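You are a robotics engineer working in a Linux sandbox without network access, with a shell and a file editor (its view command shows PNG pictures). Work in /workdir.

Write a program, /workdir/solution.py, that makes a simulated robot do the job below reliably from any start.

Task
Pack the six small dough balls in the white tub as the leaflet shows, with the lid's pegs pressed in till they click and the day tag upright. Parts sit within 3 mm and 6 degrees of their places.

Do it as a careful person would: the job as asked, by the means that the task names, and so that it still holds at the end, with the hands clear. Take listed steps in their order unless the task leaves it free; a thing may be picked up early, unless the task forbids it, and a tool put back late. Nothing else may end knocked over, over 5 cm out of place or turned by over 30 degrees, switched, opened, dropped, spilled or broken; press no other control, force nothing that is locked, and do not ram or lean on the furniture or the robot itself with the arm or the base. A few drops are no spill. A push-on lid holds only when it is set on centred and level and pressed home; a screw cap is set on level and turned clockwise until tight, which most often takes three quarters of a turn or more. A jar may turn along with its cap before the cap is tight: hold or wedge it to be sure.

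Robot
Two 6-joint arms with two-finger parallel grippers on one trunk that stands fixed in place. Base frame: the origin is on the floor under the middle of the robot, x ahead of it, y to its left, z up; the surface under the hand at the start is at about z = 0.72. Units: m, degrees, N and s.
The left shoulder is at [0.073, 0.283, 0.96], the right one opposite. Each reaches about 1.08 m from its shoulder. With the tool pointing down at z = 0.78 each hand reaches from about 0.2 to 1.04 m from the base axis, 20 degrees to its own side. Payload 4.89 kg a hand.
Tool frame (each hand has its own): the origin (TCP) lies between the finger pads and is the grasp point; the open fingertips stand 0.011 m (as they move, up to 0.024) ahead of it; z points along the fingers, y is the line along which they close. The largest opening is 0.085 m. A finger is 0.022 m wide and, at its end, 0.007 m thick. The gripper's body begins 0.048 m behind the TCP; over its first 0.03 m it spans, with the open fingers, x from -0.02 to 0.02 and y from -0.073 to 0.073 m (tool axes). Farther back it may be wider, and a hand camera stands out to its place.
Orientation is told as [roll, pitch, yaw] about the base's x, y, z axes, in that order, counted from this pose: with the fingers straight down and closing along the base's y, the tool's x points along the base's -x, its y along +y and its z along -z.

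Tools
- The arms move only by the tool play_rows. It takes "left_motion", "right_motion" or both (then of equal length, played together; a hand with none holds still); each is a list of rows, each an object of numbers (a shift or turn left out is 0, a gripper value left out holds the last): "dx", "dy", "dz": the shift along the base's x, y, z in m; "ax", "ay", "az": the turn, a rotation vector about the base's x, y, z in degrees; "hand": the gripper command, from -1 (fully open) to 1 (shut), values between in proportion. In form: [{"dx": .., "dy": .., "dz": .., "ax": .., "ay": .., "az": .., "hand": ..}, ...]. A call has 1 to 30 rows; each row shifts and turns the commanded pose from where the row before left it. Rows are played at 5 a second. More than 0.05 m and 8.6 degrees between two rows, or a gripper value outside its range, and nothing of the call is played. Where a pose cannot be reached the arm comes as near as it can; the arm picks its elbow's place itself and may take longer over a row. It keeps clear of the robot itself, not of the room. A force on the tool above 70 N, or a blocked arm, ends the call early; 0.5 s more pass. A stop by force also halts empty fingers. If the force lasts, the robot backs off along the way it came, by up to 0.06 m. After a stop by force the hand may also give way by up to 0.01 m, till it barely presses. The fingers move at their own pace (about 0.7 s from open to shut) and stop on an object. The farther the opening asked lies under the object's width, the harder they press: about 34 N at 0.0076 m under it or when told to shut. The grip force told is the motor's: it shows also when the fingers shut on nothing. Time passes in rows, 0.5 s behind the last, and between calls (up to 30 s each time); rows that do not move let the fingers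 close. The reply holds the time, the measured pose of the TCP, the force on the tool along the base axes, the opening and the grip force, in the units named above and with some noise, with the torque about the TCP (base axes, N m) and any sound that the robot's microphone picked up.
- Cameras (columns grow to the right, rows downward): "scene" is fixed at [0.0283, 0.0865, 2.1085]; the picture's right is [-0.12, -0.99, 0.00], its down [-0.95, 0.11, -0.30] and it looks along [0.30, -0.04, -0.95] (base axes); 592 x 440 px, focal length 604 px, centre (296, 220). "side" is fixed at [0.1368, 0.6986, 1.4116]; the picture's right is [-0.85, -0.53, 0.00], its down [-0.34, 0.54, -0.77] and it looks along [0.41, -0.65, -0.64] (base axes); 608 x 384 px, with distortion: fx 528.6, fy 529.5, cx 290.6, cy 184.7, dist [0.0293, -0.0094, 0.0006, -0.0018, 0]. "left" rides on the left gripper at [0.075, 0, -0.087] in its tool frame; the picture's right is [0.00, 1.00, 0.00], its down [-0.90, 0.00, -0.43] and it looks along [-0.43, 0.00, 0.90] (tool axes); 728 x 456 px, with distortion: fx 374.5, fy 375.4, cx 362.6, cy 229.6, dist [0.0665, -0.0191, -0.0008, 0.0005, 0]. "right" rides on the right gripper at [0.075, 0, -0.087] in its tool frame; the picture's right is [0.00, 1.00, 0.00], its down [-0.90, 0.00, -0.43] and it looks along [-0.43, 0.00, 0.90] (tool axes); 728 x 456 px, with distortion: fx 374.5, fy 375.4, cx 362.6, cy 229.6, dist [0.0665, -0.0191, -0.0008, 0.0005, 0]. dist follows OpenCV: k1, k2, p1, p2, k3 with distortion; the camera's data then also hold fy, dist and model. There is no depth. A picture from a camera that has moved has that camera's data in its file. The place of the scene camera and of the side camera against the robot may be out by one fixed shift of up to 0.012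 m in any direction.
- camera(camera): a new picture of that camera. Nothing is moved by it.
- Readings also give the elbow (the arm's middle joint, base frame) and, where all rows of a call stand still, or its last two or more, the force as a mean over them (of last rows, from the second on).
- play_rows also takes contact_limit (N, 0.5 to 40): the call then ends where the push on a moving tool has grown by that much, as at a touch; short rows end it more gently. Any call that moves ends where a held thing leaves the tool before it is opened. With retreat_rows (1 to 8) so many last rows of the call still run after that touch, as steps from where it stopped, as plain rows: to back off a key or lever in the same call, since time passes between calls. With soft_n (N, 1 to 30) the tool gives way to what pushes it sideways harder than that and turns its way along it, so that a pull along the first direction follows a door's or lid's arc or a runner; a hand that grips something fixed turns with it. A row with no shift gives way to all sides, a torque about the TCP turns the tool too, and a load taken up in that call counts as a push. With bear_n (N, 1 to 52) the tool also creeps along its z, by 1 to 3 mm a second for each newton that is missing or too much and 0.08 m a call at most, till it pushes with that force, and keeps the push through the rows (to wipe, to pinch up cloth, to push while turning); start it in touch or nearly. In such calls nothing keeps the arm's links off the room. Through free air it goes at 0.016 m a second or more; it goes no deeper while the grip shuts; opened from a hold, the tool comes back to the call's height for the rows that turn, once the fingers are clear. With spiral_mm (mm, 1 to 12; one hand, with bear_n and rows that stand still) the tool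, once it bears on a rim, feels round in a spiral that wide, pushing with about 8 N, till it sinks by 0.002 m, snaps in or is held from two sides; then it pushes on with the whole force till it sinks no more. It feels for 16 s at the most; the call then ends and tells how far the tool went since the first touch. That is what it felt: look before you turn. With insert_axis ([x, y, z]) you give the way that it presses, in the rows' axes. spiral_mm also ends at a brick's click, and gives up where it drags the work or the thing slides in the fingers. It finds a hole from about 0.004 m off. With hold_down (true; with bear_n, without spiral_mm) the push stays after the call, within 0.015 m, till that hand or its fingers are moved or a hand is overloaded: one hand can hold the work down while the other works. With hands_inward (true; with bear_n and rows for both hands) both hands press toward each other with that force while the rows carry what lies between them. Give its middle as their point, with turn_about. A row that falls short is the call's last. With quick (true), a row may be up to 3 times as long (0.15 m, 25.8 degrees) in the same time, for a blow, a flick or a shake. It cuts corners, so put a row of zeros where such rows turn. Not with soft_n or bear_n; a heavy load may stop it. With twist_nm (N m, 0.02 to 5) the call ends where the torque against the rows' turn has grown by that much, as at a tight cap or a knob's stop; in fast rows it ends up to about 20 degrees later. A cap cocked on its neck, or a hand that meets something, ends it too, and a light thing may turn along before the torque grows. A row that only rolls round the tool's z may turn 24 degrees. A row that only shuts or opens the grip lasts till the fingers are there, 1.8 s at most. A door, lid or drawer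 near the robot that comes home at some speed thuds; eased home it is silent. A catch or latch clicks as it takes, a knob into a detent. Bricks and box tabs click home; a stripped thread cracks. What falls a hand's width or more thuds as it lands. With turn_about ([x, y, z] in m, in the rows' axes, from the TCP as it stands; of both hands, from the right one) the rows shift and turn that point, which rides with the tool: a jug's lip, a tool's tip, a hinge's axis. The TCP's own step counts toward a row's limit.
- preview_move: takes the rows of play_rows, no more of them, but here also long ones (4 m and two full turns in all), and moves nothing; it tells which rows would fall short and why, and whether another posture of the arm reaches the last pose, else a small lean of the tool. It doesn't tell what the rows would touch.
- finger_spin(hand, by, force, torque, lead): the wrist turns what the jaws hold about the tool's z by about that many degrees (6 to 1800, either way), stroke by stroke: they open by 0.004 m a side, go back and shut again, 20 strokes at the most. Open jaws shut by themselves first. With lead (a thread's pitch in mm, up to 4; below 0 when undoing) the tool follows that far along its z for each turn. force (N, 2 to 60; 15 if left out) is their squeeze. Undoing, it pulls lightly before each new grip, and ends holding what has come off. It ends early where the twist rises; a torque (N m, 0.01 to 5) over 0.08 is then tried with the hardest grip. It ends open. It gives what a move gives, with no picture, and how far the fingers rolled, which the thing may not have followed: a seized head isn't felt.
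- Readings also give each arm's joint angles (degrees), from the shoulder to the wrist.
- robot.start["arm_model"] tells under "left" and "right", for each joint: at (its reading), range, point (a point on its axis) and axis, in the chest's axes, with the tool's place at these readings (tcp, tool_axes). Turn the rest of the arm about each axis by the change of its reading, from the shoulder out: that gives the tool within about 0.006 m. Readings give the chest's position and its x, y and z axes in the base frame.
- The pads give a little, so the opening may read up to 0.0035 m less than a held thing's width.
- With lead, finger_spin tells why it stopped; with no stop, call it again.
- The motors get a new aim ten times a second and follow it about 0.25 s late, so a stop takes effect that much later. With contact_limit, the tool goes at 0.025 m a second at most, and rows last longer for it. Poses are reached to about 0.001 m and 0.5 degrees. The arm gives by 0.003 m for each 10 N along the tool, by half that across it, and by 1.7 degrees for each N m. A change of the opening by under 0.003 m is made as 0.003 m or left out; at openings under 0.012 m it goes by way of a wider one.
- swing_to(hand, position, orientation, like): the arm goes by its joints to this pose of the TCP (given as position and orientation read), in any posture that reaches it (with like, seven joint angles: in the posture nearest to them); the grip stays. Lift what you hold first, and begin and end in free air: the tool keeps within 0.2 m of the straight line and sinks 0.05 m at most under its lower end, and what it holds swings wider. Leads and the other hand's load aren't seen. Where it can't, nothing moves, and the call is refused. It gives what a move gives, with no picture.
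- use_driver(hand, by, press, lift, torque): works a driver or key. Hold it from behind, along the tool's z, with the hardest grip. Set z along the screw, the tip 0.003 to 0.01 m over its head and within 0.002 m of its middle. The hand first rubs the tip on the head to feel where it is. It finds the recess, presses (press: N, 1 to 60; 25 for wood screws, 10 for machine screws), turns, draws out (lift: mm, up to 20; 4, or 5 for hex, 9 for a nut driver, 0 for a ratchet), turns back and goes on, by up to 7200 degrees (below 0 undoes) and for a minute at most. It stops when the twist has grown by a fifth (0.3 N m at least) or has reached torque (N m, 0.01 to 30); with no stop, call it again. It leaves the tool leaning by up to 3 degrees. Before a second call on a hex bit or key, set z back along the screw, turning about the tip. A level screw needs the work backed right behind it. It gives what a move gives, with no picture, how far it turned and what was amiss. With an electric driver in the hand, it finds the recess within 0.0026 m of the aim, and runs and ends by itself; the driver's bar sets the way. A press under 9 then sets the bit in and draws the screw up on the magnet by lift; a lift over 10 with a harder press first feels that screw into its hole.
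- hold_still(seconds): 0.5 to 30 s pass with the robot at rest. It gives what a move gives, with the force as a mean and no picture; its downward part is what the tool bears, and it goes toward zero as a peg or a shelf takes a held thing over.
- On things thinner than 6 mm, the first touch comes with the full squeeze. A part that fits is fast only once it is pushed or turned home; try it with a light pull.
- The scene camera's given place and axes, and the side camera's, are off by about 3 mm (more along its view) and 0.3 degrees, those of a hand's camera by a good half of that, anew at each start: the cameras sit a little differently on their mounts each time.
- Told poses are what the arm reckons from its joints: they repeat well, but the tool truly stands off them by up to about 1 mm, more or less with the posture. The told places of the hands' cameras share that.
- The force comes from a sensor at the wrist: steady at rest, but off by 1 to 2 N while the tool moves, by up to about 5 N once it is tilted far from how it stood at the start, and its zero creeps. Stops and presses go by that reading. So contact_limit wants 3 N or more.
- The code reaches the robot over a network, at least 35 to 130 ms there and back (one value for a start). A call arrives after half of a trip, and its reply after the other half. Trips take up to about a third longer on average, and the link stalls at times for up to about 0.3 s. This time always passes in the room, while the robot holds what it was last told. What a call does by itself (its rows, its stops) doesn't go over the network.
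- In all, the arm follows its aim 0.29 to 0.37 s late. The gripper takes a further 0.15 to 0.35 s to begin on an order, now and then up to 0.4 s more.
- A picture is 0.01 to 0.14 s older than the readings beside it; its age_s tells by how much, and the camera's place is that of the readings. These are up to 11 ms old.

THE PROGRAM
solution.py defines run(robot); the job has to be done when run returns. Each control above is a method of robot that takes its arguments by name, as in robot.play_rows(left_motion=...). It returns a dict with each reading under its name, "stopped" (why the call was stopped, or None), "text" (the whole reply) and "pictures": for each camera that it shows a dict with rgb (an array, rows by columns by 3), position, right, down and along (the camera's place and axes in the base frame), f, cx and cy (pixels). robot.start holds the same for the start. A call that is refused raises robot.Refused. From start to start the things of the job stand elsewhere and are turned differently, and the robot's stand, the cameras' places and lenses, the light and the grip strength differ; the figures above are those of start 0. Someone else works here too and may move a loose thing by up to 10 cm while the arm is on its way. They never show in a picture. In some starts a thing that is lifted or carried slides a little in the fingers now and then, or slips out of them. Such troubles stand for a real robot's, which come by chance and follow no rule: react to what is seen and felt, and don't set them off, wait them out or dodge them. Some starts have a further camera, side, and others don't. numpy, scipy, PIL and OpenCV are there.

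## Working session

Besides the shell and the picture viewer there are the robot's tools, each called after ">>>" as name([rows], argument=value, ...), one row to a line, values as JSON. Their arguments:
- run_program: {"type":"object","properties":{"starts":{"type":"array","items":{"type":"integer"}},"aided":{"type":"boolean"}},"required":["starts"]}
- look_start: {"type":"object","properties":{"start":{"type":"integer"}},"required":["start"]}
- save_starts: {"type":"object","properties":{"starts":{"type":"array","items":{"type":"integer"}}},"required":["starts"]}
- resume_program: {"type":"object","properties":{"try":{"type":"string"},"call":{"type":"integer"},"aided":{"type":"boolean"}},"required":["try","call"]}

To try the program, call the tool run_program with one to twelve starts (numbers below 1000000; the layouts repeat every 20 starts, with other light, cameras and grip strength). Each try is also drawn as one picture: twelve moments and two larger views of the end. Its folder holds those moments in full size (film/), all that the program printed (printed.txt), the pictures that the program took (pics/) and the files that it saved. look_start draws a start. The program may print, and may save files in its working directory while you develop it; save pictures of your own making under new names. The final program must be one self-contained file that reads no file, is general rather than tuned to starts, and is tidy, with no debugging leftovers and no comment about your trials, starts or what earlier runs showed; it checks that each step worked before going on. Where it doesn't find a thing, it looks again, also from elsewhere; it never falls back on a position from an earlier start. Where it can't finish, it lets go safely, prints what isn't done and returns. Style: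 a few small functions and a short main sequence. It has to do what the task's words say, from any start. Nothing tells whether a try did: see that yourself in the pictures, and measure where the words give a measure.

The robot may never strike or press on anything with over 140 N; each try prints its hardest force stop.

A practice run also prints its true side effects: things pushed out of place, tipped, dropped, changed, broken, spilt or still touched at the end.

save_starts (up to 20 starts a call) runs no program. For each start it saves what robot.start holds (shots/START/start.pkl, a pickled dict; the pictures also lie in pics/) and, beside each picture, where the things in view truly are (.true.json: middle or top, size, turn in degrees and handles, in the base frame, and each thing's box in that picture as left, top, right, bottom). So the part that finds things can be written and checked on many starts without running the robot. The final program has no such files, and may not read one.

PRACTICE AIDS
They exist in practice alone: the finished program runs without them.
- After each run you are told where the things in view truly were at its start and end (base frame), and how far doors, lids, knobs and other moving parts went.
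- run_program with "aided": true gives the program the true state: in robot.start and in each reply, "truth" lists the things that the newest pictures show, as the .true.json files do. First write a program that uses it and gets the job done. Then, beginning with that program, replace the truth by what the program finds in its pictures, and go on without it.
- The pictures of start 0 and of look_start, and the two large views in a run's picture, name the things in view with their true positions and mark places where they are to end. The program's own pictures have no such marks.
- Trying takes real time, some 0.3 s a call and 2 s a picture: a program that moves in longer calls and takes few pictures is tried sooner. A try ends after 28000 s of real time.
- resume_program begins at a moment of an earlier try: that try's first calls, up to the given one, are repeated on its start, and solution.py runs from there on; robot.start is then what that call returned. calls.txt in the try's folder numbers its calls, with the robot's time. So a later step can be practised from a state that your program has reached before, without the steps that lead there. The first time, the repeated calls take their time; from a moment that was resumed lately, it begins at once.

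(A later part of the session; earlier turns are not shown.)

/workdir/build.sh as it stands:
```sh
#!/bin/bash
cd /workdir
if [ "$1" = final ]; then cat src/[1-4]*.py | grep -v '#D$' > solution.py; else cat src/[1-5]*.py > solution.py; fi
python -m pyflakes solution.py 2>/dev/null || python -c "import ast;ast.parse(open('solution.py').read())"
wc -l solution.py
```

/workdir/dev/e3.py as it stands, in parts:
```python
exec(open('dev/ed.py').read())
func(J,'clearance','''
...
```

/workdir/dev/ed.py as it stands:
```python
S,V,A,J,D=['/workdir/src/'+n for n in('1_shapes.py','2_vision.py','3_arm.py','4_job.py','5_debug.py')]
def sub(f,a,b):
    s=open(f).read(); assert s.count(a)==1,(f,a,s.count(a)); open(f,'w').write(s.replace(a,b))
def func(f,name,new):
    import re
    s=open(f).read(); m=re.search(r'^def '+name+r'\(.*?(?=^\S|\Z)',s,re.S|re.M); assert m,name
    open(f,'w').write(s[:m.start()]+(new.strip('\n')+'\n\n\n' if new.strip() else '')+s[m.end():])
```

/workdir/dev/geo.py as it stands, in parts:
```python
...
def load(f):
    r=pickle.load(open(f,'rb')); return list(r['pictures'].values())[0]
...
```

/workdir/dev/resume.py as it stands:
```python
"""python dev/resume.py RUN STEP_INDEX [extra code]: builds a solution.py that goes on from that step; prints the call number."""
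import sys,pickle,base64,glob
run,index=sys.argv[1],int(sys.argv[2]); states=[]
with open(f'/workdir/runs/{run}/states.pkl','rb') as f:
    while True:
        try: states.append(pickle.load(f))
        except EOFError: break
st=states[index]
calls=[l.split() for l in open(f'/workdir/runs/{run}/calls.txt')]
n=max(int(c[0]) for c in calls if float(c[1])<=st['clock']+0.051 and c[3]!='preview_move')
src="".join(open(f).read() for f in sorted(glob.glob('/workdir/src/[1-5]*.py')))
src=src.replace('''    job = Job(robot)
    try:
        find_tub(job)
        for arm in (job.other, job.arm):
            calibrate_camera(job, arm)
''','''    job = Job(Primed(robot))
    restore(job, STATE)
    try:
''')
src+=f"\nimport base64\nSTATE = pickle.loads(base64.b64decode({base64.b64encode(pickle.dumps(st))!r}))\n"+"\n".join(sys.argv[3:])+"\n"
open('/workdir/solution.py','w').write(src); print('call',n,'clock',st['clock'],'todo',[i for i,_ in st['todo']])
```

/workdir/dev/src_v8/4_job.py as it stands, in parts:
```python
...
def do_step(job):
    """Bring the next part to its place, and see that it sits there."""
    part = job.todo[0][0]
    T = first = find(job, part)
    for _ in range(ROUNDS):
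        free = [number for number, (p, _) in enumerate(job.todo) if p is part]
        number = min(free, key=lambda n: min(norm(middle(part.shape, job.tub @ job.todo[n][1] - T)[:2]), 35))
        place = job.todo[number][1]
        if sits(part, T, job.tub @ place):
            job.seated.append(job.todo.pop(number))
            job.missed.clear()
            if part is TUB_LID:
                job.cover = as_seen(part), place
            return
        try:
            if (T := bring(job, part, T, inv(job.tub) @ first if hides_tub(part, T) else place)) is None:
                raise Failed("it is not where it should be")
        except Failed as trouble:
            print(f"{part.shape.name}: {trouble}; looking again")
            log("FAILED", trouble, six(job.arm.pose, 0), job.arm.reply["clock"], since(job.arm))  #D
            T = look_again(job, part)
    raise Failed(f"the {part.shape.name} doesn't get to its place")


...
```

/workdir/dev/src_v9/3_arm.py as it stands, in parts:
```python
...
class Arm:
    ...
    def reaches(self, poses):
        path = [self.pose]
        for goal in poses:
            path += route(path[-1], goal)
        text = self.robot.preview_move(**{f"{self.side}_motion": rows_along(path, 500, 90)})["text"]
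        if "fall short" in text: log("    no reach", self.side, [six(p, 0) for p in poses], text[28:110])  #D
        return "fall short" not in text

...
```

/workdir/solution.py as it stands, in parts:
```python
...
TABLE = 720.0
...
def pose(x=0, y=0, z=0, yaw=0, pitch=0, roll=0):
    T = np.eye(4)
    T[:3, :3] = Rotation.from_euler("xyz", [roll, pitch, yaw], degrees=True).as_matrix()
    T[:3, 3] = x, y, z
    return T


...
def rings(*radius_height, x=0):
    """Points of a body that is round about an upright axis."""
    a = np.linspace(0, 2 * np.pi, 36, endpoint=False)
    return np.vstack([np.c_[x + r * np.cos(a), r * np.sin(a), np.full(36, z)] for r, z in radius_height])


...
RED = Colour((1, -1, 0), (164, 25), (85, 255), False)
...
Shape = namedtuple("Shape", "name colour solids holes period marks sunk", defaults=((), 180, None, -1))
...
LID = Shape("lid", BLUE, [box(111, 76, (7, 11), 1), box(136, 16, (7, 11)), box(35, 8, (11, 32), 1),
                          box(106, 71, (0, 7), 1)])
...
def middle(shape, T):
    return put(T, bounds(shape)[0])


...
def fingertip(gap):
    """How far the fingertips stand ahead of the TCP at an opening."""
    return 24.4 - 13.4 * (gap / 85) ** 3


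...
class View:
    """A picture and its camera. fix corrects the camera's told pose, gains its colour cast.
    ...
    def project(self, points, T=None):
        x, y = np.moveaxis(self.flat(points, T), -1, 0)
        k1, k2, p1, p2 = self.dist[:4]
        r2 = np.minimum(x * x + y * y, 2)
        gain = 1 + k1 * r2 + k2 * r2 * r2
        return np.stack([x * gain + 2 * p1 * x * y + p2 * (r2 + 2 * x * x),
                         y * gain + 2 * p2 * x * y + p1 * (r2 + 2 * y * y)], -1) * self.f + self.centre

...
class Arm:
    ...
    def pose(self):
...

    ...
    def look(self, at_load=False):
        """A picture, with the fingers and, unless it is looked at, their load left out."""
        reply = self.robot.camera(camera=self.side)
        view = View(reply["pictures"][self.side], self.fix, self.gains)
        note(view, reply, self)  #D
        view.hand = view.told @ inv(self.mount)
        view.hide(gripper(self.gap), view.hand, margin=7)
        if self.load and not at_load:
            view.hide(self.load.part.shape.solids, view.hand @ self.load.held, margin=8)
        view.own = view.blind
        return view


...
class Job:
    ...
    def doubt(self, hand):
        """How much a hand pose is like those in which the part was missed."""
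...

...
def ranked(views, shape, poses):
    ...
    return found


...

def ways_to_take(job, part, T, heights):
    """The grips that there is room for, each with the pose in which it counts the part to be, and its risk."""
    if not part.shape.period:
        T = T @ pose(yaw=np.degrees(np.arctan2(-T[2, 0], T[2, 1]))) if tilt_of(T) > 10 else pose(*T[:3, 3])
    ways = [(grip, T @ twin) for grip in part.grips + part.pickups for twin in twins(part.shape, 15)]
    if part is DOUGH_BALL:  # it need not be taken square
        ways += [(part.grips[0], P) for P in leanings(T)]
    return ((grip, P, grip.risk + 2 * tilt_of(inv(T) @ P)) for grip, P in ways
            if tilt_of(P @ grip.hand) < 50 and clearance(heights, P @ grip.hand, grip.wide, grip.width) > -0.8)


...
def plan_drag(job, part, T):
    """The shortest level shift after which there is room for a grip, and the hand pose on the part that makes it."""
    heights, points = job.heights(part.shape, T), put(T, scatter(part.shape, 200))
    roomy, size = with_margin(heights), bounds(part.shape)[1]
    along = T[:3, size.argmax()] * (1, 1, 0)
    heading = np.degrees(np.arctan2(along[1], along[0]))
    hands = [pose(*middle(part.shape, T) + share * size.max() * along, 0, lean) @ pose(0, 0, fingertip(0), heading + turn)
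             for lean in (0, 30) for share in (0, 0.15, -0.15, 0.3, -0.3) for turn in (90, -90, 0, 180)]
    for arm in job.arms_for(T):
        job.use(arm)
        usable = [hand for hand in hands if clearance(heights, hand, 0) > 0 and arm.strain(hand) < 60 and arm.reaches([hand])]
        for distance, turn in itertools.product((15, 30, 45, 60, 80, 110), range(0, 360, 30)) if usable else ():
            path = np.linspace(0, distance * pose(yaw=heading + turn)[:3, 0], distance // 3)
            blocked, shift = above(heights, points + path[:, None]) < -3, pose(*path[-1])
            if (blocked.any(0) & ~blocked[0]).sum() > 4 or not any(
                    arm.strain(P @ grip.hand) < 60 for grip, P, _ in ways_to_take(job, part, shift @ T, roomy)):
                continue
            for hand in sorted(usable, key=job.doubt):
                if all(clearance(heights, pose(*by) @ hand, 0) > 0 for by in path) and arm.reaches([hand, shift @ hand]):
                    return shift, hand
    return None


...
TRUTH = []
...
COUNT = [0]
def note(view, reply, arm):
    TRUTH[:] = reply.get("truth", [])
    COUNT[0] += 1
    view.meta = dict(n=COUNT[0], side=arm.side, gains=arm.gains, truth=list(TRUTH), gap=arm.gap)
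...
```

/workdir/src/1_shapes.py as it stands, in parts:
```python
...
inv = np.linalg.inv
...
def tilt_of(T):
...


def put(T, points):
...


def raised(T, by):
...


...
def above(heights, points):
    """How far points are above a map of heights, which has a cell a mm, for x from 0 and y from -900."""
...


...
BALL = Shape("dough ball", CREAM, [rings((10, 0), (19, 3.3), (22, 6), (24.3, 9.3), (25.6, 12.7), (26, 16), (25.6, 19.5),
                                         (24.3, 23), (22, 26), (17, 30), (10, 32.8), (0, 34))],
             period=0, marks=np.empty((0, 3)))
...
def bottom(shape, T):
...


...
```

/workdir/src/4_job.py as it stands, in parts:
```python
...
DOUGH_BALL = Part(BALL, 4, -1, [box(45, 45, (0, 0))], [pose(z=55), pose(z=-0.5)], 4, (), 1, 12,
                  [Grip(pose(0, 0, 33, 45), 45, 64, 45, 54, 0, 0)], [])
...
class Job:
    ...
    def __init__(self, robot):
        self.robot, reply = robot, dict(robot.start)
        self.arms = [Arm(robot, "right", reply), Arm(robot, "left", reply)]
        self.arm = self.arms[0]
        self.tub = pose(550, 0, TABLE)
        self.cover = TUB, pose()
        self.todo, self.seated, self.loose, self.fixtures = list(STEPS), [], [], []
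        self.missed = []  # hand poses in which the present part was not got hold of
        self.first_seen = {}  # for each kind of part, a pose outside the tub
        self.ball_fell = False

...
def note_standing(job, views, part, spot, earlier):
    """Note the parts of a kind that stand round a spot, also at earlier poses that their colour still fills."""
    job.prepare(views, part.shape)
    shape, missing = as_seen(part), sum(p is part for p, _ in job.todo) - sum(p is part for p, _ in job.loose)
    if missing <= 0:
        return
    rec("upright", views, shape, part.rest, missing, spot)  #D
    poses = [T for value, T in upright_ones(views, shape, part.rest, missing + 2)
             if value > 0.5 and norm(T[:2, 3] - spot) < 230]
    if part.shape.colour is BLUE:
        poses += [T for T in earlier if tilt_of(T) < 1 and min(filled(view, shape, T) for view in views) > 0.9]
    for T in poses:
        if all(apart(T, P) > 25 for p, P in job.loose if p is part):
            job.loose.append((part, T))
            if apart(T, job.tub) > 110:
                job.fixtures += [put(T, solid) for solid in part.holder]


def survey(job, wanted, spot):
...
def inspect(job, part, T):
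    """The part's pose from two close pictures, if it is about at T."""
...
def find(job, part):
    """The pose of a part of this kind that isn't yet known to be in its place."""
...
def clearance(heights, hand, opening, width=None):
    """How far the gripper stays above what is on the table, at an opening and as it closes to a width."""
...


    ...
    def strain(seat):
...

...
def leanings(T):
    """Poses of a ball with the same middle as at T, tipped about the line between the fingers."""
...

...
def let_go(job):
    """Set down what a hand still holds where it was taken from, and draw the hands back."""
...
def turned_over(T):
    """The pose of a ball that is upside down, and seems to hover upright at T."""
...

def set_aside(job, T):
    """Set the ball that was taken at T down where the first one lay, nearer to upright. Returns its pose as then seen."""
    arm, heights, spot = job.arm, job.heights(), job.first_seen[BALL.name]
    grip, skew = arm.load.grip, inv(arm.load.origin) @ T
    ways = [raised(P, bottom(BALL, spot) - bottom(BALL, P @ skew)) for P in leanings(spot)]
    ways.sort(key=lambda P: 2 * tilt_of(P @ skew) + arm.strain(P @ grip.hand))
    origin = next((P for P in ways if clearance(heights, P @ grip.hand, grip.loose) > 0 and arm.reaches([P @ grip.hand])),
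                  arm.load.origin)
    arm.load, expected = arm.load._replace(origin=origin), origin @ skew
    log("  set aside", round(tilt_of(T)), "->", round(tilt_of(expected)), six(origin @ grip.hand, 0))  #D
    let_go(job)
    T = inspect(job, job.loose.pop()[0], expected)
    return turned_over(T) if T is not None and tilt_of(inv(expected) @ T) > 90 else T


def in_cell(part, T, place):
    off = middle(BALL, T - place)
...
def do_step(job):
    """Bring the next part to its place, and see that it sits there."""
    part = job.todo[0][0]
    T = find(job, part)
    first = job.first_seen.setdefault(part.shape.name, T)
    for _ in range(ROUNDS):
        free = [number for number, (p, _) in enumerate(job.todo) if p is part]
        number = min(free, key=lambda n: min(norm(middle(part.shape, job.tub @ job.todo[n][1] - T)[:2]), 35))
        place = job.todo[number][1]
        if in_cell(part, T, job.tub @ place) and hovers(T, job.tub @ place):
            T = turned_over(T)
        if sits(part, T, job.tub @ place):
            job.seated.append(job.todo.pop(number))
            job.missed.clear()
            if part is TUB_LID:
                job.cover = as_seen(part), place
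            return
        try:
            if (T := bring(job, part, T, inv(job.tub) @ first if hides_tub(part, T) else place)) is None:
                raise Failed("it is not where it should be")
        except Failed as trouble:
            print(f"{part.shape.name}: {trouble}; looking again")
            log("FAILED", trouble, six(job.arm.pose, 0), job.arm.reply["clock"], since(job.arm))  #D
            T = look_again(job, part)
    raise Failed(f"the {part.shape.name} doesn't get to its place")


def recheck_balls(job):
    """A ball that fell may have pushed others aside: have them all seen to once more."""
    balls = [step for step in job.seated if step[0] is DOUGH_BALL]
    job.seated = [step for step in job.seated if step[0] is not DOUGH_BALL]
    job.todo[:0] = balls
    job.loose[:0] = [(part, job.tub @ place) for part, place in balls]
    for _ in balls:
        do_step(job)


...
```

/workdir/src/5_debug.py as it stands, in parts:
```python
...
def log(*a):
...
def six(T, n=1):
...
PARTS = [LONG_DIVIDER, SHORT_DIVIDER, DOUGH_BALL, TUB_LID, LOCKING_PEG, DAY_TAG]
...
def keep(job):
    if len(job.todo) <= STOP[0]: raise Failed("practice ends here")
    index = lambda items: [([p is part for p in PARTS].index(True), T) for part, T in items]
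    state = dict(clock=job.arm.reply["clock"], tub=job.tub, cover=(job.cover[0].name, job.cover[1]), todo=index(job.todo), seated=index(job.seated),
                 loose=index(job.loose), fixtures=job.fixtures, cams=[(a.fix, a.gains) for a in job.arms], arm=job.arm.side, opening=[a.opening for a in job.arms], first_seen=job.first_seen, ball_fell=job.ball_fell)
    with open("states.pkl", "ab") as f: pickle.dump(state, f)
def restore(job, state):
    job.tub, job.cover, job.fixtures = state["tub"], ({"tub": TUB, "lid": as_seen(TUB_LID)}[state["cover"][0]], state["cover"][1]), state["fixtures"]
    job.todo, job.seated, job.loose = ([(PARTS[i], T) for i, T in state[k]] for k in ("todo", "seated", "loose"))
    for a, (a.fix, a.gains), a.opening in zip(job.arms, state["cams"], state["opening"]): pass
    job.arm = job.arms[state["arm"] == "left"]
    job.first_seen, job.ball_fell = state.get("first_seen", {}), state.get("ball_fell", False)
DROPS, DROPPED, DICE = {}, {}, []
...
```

View /workdir/pics/a.png

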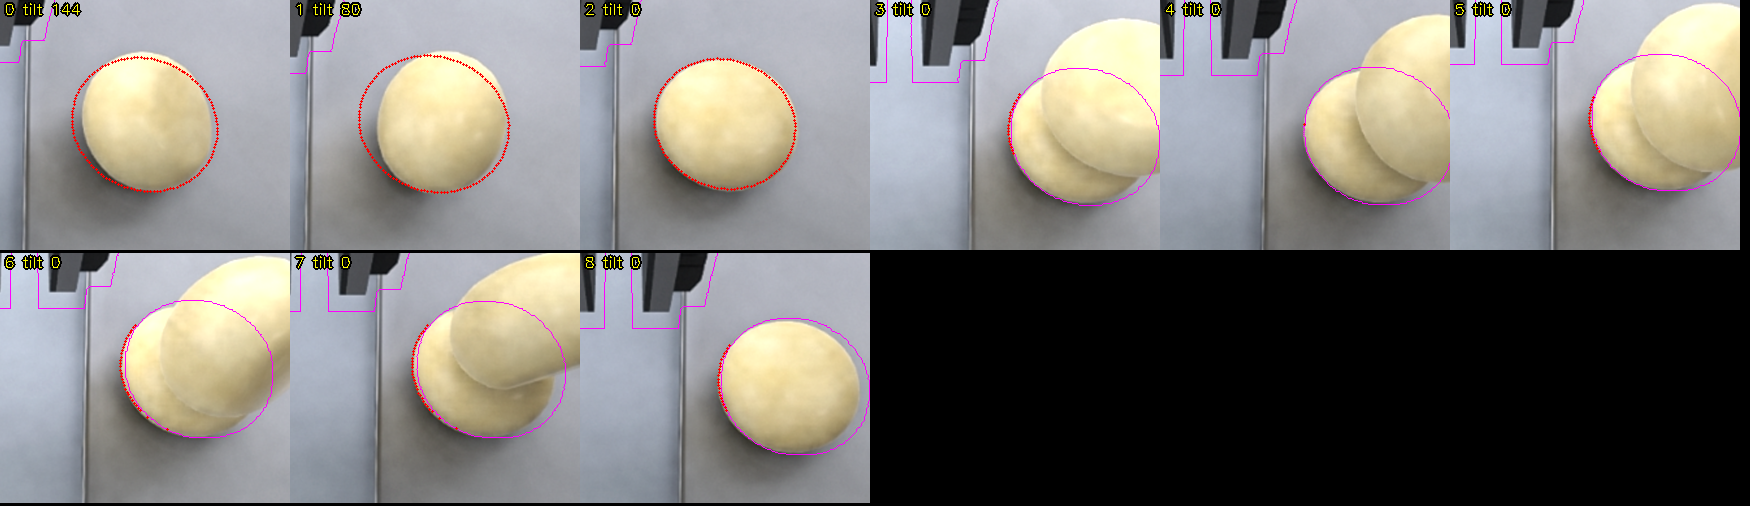

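```bash
cd /workdir && python - <<'E'
exec(open('dev/ed.py').read())
sub(J,"        self.first_seen = {}  # for each kind of part, a pose outside the tub\n","        self.stands = []  # the parts that were seen standing outside the tub, and where\n")
sub(J,'''                job.fixtures += [put(T, solid) for solid in part.holder]
''','''                job.fixtures += [put(T, solid) for solid in part.holder]
                job.stands.append((part, T))
''')
sub(J,'''    T = find(job, part)
    first = job.first_seen.setdefault(part.shape.name, T)
''','''    T = first = find(job, part)
''')
func(J,'set_aside','''
def set_aside(job, T):
    """Set the ball that was taken at T down where one has stood, nearer to upright. Returns its pose as then seen."""
    arm, heights = job.arm, job.heights()
    grip, skew = arm.load.grip, inv(arm.load.origin) @ T
    spots = [S for part, S in job.stands if part is DOUGH_BALL and above(heights, put(S, BALL.solids[0])).min() > -1]
    ways = [raised(P, spot[2, 3] - bottom(BALL, P @ skew)) for spot in spots for P in leanings(spot)]
    ways.sort(key=lambda P: 2 * tilt_of(P @ skew) + arm.strain(P @ grip.hand))
    origin = next((P for P in ways if clearance(heights, P @ grip.hand, 85) > 0 and arm.reaches([P @ grip.hand])),
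                  arm.load.origin)
    arm.load, expected = arm.load._replace(origin=origin), origin @ skew
    log("  set aside", round(tilt_of(T)), "->", round(tilt_of(expected)), six(origin @ grip.hand, 0))  #D
    let_go(job)
    T = inspect(job, job.loose.pop()[0], expected)
    return turned_over(T) if T is not None and tilt_of(inv(expected) @ T) > 90 else T
''')
func(J,'recheck_balls','''
def recheck_balls(job):
    """A ball that fell may have pushed others aside: have them all seen to once more."""
    for ball in [step for step in job.seated if step[0] is DOUGH_BALL]:
        job.seated = [step for step in job.seated if step is not ball]
        job.todo.insert(0, ball)
        job.loose.insert(0, (DOUGH_BALL, job.tub @ ball[1]))
        do_step(job)
''')
sub(D,"first_seen=job.first_seen,","stands=index(job.stands),")
sub(D,'''job.first_seen, job.ball_fell = state.get("first_seen", {}), state''','''job.stands, job.ball_fell = [(PARTS[i], T) for i, T in state.get("stands", [])], state''')
E
python dev/resume.py 037_start204 9 "STATE.update(ball_fell=True, stands=[(2,pose(x,y,724)) for x,y in ((301,323),(295,243),(380,317),(375,238),(460,312),(455,232))])"
```

```text
call 757 clock 1151.7 todo [3]
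```

>>> resume_program(try="runs/037_start204", call=757, aided=true)

```text
start 204: the program ran to its end; ended at 2285 s after 703 calls; force stops 0; side effects: none; picture: runs/040_start204/film.png
truly, at the start (base frame, m): white dough tub middle [0.439, 0.0, 0.746], turned -89.0 degrees; long divider middle [0.314, -0.042, 0.743], turned -90.0 degrees; short divider middle [0.279, -0.041, 0.743], turned -90.0 degrees; short divider middle [0.243, -0.041, 0.743], turned -90.0 degrees; small dough ball middle [0.301, 0.323, 0.741], turned 86.0 degrees; small dough ball middle [0.295, 0.243, 0.741], turned 136.0 degrees; small dough ball middle [0.38, 0.317, 0.741], turned -174.0 degrees; small dough ball middle [0.375, 0.238, 0.741], turned -124.0 degrees; small dough ball middle [0.46, 0.312, 0.741], turned -74.0 degrees; small dough ball middle [0.455, 0.232, 0.741], turned -24.0 degrees; blue tub lid middle [0.478, -0.243, 0.736], turned 0.0 degrees; yellow day tag middle [0.278, -0.28, 0.748], turned -84.0 degrees; red locking peg middle [0.267, -0.183, 0.741], turned 96.0 degrees; red locking peg middle [0.272, -0.226, 0.741], turned 96.0 degrees; leaflet middle [0.688, 0.107, 0.841], turned -84.0 degrees; oiled steel tray middle [0.378, 0.278, 0.724], turned -94.0 degrees
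truly, at the end (base frame, m): white dough tub middle [0.436, -0.002, 0.746], turned -89.0 degrees; long divider middle [0.446, -0.002, 0.741], turned -89.0 degrees; short divider middle [0.446, -0.038, 0.741], turned -179.0 degrees; short divider middle [0.445, 0.034, 0.741], turned -179.0 degrees; small dough ball middle [0.408, 0.068, 0.741], turned 45.0 degrees; small dough ball middle [0.482, -0.001, 0.741], turned 108.0 degrees; small dough ball middle [0.409, -0.004, 0.741], turned 103.0 degrees; small dough ball middle [0.41, -0.076, 0.741], turned 110.0 degrees; small dough ball middle [0.481, 0.07, 0.741], turned -121.0 degrees; small dough ball middle [0.484, -0.073, 0.741], turned -54.0 degrees; blue tub lid middle [0.446, -0.002, 0.781], turned 91.0 degrees; yellow day tag middle [0.278, -0.28, 0.748], turned -84.0 degrees; red locking peg middle [0.267, -0.183, 0.741], turned 96.0 degrees; red locking peg middle [0.272, -0.226, 0.741], turned 96.0 degrees; brown takeaway box back wall middle [0.49, -0.588, 0.721], turned to -0.0 degrees (shut 90.0, open 0.0); brown takeaway box left back ear middle [0.367, -0.589, 0.721], turned to 0.0 degrees (shut 90.0, open 0.0)
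truly, parts that move: brown takeaway box back wall turns from 90 (shut) to 0 (open) degrees: -0 at the start, -0 to -0 on the way, -0 at the end; brown takeaway box left back ear turns from 90 (shut) to 0 (open) degrees: 0 at the start, 0 to 0 on the way, 0 at the end; brown takeaway box left side turns from 90 (shut) to 0 (open) degrees: 0 at the start, 0 to 0 on the way, 0 at the end; brown takeaway box left lid wing turns from 90 (shut) to 0 (open) degrees: 0 at the start, 0 to 0 on the way, 0 at the end; brown takeaway box lid turns from 90 (shut) to 0 (open) degrees: 0 at the start, 0 to 0 on the way, 0 at the end; brown takeaway box lid flap turns from 90 (shut) to 0 (open) degrees: 0 at the start, 0 to 0 on the way, 0 at the end
dough ball: the left arm was stopped on its way; looking again
dough ball: it is not between the fingers; looking again
dough ball: it is not between the fingers; looking again
The tub is packed.
```

```bash
cd /workdir && cat > lg3.sh <<'E'
#!/bin/bash
grep -v "ranked\|  tub\|weight\|fallen:\|felt\|coax\|SITS\|no reach\|options\|calibrated\|force on the tool changed\|last look\|gripped" /workdir/runs/$1/log.txt | sed 's/true-seen/ts/; s/it is not between the fingers/not held/; s/the held thing left the tool; the comm[a-z]*/SLIP/; s/inspect dough ball/ball/' | sed -n "/${2:-.}/,\$p" | head -${3:-70} | cut -c1-${4:-125}
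E
chmod +x lg3.sh; ./lg3.sh 040_start204
```

```text
  ball [409.7 -2.6 726.7 84.9 -1.1 -7.1] FREE 0.99 | ts [ 0.5 -0.3 -2.6] tilt 180
    ! left row 2 (left hand): SLIP [] [407.8 -2.2 767.9 45.9 0.2 -0.2] [-0.1 -0.5 -1.4] 45.7
FAILED the left arm was stopped on its way [408 -2 768 46 0 0] 1208.8 | since grasp 0.9 s 10 mm
 SURVEY dough ball [408.  -2.]
  ball [409.4 -2.2 726.4 -88 1.8 3] FREE 0.97 | ts [ 0.5 -0.2 -2.4] tilt 180
  set aside 177 -> 145 [304 241 758 -15 36 0]
  ball [288.2 245.8 731.7 -176.5 -28.5 -13] FREE 0.93 | ts [-0.4  0.5 -2.3] tilt 143
    ! left row 3 (left hand): SLIP [] [297.3 253.8 769.5 74.6 36 0] [-1.2  2.1 -0.8] 44.3
FAILED not held [297 254 770 75 36 0] 1349.2 | since grasp 1.1 s 15 mm
 SURVEY dough ball [297. 254.]
  ball [287.1 246.2 731.9 -159.7 -23.8 -20] FREE 0.94 | ts [-0.1  0.  -2.5] tilt 143
    depth [ 0.5 -0.2  3. ] False
  ball [407.4 -3.1 726.3 -88.1 0 0] FREE 0.96 | ts [ 0.6  0.1 -2.3] tilt 180
    ! left row 3 (left hand): SLIP [] [408.3 -2.6 762.6 -43.7 0 -0.4] [ 0.3 -0.2  0.2] 49.0
    ! left row 3 (left hand): SLIP [] [408.3 -2.7 762.3 -43.7 0 -0.4] [-0.3  0.2 -0.4] 52.9
  set aside 180 -> 144 [304 241 757 -15 36 0]
  ball [287.9 245.7 731.4 68.3 2.7 28.4] FREE 0.87 | ts [-0.6  0.7 -2.3] tilt 144
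  set aside 151 -> 105 [448 239 763 -45 -36 0]
    ! left  ['left hand out of reach, approached as far as the arm can: row 4 (row 4: the arm would meet the robot'] [432.2 2
    ! left  ['left hand out of reach, approached as far as the arm can: row 1 (row 1: the arm would meet the robot'] [432.3 2
    ! left  ['left hand out of reach, approached as far as the arm can: row 1 (row 1: the arm would meet the robot'] [432.3 2
  ball [470.7 237.2 741.3 -94.1 6.3 67.7] FREE 0.87 | ts [ 2.1  0.4 -0.7] tilt 107
    ! left row 3 (left hand): SLIP [] [460.8 236.1 759.4 -0.1 36 0.5] [ 1.5  0.4 -0.2] 46.4
  set aside 112 -> 40 [448 239 757 -45 -36 0]
    ! left  ['left hand out of reach, approached as far as the arm can: row 4 (row 4: the arm would meet the robot'] [432.8 2
    ! left  ['left hand out of reach, approached as far as the arm can: row 1 (row 1: the arm would meet the robot'] [432.6 2
    ! left  ['left hand out of reach, approached as far as the arm can: row 1 (row 1: the arm would meet the robot'] [432.7 2
  ball [452 236.9 723.8 89.6 -1.7 1.5] FREE 0.95 | ts [-0.5  0.6  0.2] tilt 0
    depth [-0.  -0.4 -0.3] False
  ball [408.3 -3.2 724 -88.8 0 0] level 0.93 | ts [ 0.7 -0.8  0. ] tilt 0
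  ball [483.1 -73.1 724 -88.8 0 0] level 0.92 | ts [0.9 0.1 0. ] tilt 0
  ball [408.3 -74.7 727.2 90.3 0 0] FREE 0.98 | ts [-0.3 -0.3 -3.2] tilt 180
  set aside 180 -> 144 [304 241 757 -15 36 0]
  ball [288.7 245.9 731.6 152.8 -27.6 5] FREE 0.94 | ts [-0.3  0.4 -2.6] tilt 144
    ! left row 3 (left hand): SLIP [] [297.2 253.7 807.3 75.2 35.9 0] [-0.7  2.  -0.8] 43.9
FAILED not held [297 254 807 75 36 0] 1825.6 | since grasp 4.7 s 52 mm
 SURVEY dough ball [297. 254.]
  ball [279.6 247.2 727.4 -100 0 0] FREE 0.97 | ts [ 0.4 -0.2 -3.4] tilt 180
    ! left row 3 (left hand): SLIP [] [281.8 248.1 759.9 -15 7 0.1] [ 0.8 -0.4 -1.2] 46.4
    ! left row 3 (left hand): SLIP [] [281.8 248.1 759.4 -15 7.1 0.1] [ 0.  -0.6 -1.1] 46.4
    depth [-0.1 -0.3  4.2] False
  ball [409.9 -75.5 726.6 178.4 0 0] FREE 0.99 | ts [ 0.1 -0.5 -2.6] tilt 180
  set aside 180 -> 144 [304 241 758 -15 36 0]
  ball [288.9 246.2 731.3 170.2 -27.7 -7] FREE 0.89 | ts [-0.3  0.2 -2.3] tilt 144
    ! left row 3 (left hand): SLIP [] [298.9 254.1 754 74.8 36 -0.3] [-1.5  2.4  0. ] 45.4
  set aside 152 -> 101 [448 239 764 -45 -36 0]
    ! left  ['left hand out of reach, approached as far as the arm can: row 4 (row 4: the arm would meet the robot'] [433.4 2
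    ! left  ['left hand out of reach, approached as far as the arm can: row 1 (row 1: the arm would meet the robot'] [433.2 2
    ! left  ['left hand out of reach, approached as far as the arm can: row 1 (row 1: the arm would meet the robot'] [433.3 2
  ball [470.3 237.8 741.9 -93.3 0.6 67.5] FREE 0.94 | ts [ 1.4  0.3 -0.4] tilt 107
  set aside 113 -> 41 [448 239 757 -45 -36 0]
    ! left  ['left hand out of reach, approached as far as the arm can: row 4 (row 4: the arm would meet the robot'] [433 254
    ! left  ['left hand out of reach, approached as far as the arm can: row 1 (row 1: the arm would meet the robot'] [432.9 2
    ! left  ['left hand out of reach, approached as far as the arm can: row 1 (row 1: the arm would meet the robot'] [433 254
  ball [442.3 242.9 724.6 177.4 -4.1 -1.4] FREE 0.96 | ts [-0.5  0.5 -0.5] tilt 0
    depth [-0.2 -0.9  0.6] False
  ball [409.3 -75.8 724 -88.8 0 0] level 0.96 | ts [ 0.7 -0.2  0. ] tilt 0
  ball [481.7 -0.6 724 -88.9 0 0] level 0.9 | ts [ 0.3 -0.4  0. ] tilt 0
  ball [480.2 70.8 724 -88.8 0 0] level 0.87 | ts [ 0.8 -0.8  0. ] tilt 0
  ball [407.7 68.5 724 -88.9 0 0] level 0.96 | ts [ 0.3 -0.5  0. ] tilt 0
STEP lid 2199.4
 SURVEY lid [ 474. -238.]
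  inspect lid [477.9 -243.7 720 -179.8 0 0] level 0.96 | ts [0.1 0.7 0. ] tilt 0
    depth [ 0.5  0.4 -0.1] False
  inspect lid [445.8 -1.9 765 -88.9 0 0] level 0.97 | ts [ 0.2 -0.1  0. ] tilt 0
```

```bash
cd /workdir && python - <<'E'
exec(open('dev/ed.py').read())
sub(J,'''    origin = next((P for P in ways if clearance(heights, P @ grip.hand, 85) > 0 and arm.reaches([P @ grip.hand])),
                  arm.load.origin)
''','''    origin = next((P for P in ways if clearance(heights, P @ grip.hand, 85) > 0
                   and arm.reaches([P @ grip.hand, P @ grip.hand @ pose(z=50)])), arm.load.origin)
''')
sub(A,'''        reply = self.robot.camera(camera=self.side)
        view = View(reply["pictures"][self.side], self.fix, self.gains)
        note(view, reply, self)  #D
''','''        view = View(self.robot.camera(camera=self.side)["pictures"][self.side], self.fix, self.gains)
        note(view, self)  #D
''')
sub(D,'''def note(view, reply, arm):
    TRUTH[:] = reply.get("truth", [])
''','''class Spy:
    def __init__(self, robot): self.robot = robot
    def camera(self, **k):
        reply = self.robot.camera(**k)
        if k["camera"] != "scene": TRUTH[:] = reply.get("truth", [])
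        return reply
    def __getattr__(self, name): return getattr(self.robot, name)
_run = run
def run(robot): _run(Spy(robot))
def note(view, arm):
''')
E
cp -r src dev/src_v10; ./build.sh final; grep -n "log(\|rec(\|keep(\|#D" solution.py; awk 'length>120' solution.py | wc -l; awk 'length>125{print FILENAME":"NR": "length}' solution.py
```

```text
1466 solution.py
403:        image = np.log(view.image(WHITE, fine=True) + 20)
8
solution.py:1106: 126
```

```bash
cd /workdir && awk 'length>120{print NR": "$0}' solution.py; python - <<'E'
import ast,re
s=open('/workdir/solution.py').read(); t=ast.parse(s)
names=[n.name for n in ast.walk(t) if isinstance(n,(ast.FunctionDef,ast.ClassDef))]+[x.id for n in t.body if isinstance(n,ast.Assign) for tg in n.targets for x in ast.walk(tg) if isinstance(x,ast.Name)]
print('unused:',[n for n in names if len(re.findall(r'\b'+n+r'\b',s))<2])
for f in ast.walk(t):
    if isinstance(f,ast.FunctionDef):
        st={x.id for x in ast.walk(f) if isinstance(x,ast.Name) and isinstance(x.ctx,ast.Store)}|{a.arg for a in f.args.args}
        ld={x.id for x in ast.walk(f) if isinstance(x,ast.Name) and isinstance(x.ctx,ast.Load)}
        if st-ld-{'_','self'}: print(f.name, st-ld-{'_','self'})
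        if f.end_lineno-f.lineno>24: print('long',f.name,f.end_lineno-f.lineno)
E
tail -5 src/1_shapes.py | cat -A | tail -4; grep -n -B1 -A3 '^$' solution.py | grep -c xx; python - <<'E'
import re
s=open('/workdir/solution.py').read(); print([s[:m.start()].count('\n') for m in re.finditer(r'\n{4,}',s)])
E
```

```text
132: PEG = Shape("peg", RED, [rings((8.8, 17.3), (8.8, 30.5), (7.8, 31.5)), rings((2.5, 0), (3.9, 1.5), (3.9, 17.3))], period=0)
279:         pixels = self.project(points) - np.array([1.5, 3, 5, 10, 16, 24][:6 if colour.pale else 3])[:, None, None] * ways
400:     grid = np.stack(np.meshgrid(np.arange(130, 960, cell), np.arange(-600, 600, cell), [level], indexing="ij"), -1)[:, :, 0]
855:     return ranked(views, shape, [T for T in poses if bottom(shape, T) > TABLE - 4 and (shape is not LID or tilt_of(T) < 90)])
1085:             strain += arm.strain(hand) + risk + job.doubt(hand) + 30 * (clearance(roomy, hand, grip.wide, grip.width) < -0.8)
1102:     hands = [pose(*middle(part.shape, T) + share * size.max() * along, 0, lean) @ pose(0, 0, fingertip(0), heading + turn)
1106:         usable = [hand for hand in hands if clearance(heights, hand, 0) > 0 and arm.strain(hand) < 60 and arm.reaches([hand])]
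1114:                 if all(clearance(heights, pose(*by) @ hand, 0) > 0 for by in path) and arm.reaches([hand, shift @ hand]):
unused: ['run']
long likely_places 29
long likely_poses 35
ways_to_take {'job'}
long hand_over 25
    return np.vstack([np.linspace(a, b, int(norm(a - b) / 3) + 2) for solid in solids$
                      for a, b in itertools.combinations(solid, 2) if (a != b).sum() < 3 or len(solid) > 8])$
$
$
0
[]
```

```bash
cd /workdir && python - <<'E'
exec(open('dev/ed.py').read())
sub(S,'''PEG = Shape("peg", RED, [rings((8.8, 17.3), (8.8, 30.5), (7.8, 31.5)), rings((2.5, 0), (3.9, 1.5), (3.9, 17.3))], period=0)''',
'''PEG = Shape("peg", RED, [rings((8.8, 17.3), (8.8, 30.5), (7.8, 31.5)), rings((2.5, 0), (3.9, 1.5), (3.9, 17.3))],
            period=0)''')
sub(V,'''        pixels = self.project(points) - np.array([1.5, 3, 5, 10, 16, 24][:6 if colour.pale else 3])[:, None, None] * ways
''','''        depths = np.array((1.5, 3, 5, 10, 16, 24) if colour.pale else (1.5, 3, 5))
        pixels = self.project(points) - depths[:, None, None] * ways
''')
sub(V,'''    grid = np.stack(np.meshgrid(np.arange(130, 960, cell), np.arange(-600, 600, cell), [level], indexing="ij"), -1)[:, :, 0]
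''','''    x, y = np.mgrid[130:960:cell, -600:600:cell]
    grid = np.stack([x, y, np.full(x.shape, level)], -1)
''')
sub(J,'''    return ranked(views, shape, [T for T in poses if bottom(shape, T) > TABLE - 4 and (shape is not LID or tilt_of(T) < 90)])''',
'''    return ranked(views, shape, [T for T in poses
                                 if bottom(shape, T) > TABLE - 4 and (shape is not LID or tilt_of(T) < 90)])''')
sub(J,'''            strain += arm.strain(hand) + risk + job.doubt(hand) + 30 * (clearance(roomy, hand, grip.wide, grip.width) < -0.8)
''','''            narrow = clearance(roomy, hand, grip.wide, grip.width) < -0.8
            strain += arm.strain(hand) + risk + job.doubt(hand) + 30 * narrow
''')
sub(J,'''    hands = [pose(*middle(part.shape, T) + share * size.max() * along, 0, lean) @ pose(0, 0, fingertip(0), heading + turn)
''','''    hands = [pose(*middle(part.shape, T) + share * size.max() * along, 0, lean) @ pose(z=fingertip(0), yaw=heading + turn)
''')
sub(J,'''    hands = [pose(*middle(part.shape, T) + share * size.max() * along, 0, lean) @ pose(z=fingertip(0), yaw=heading + turn)
             for lean in (0, 30) for share in (0, 0.15, -0.15, 0.3, -0.3) for turn in (90, -90, 0, 180)]
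''','''    points_on = [middle(part.shape, T) + share * size.max() * along for share in (0, 0.15, -0.15, 0.3, -0.3)]
    hands = [pose(*point, 0, lean) @ pose(0, 0, fingertip(0), heading + turn)
             for lean in (0, 30) for point in points_on for turn in (90, -90, 0, 180)]
''')
sub(J,'''        usable = [hand for hand in hands if clearance(heights, hand, 0) > 0 and arm.strain(hand) < 60 and arm.reaches([hand])]
''','''        usable = [H for H in hands if clearance(heights, H, 0) > 0 and arm.strain(H) < 60 and arm.reaches([H])]
''')
sub(J,'''            for hand in sorted(usable, key=job.doubt):
                if all(clearance(heights, pose(*by) @ hand, 0) > 0 for by in path) and arm.reaches([hand, shift @ hand]):
                    return shift, hand
''','''            for H in sorted(usable, key=job.doubt):
                if all(clearance(heights, pose(*by) @ H, 0) > 0 for by in path) and arm.reaches([H, shift @ H]):
                    return shift, H
''')
s=open(J).read().replace("ways_to_take(job, part,","ways_to_take(part,"); open(J,'w').write(s)
E
./build.sh final; awk 'length>120{print NR": "length}' solution.py; python -c "
import numpy as np
x,y=np.mgrid[130:960:2.0,-600:600:2.0]; a=np.meshgrid(np.arange(130,960,2.),np.arange(-600,600,2.),indexing='ij'); print(x.shape,a[0].shape,abs(x-a[0]).max(),abs(y-a[1]).max())"; cp solution.py dev/final_a.py; rm -rf dev/src_v10; cp -r src dev/src_v10
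```

```text
1472 solution.py
(415, 600) (415, 600) 0.0 0.0
```

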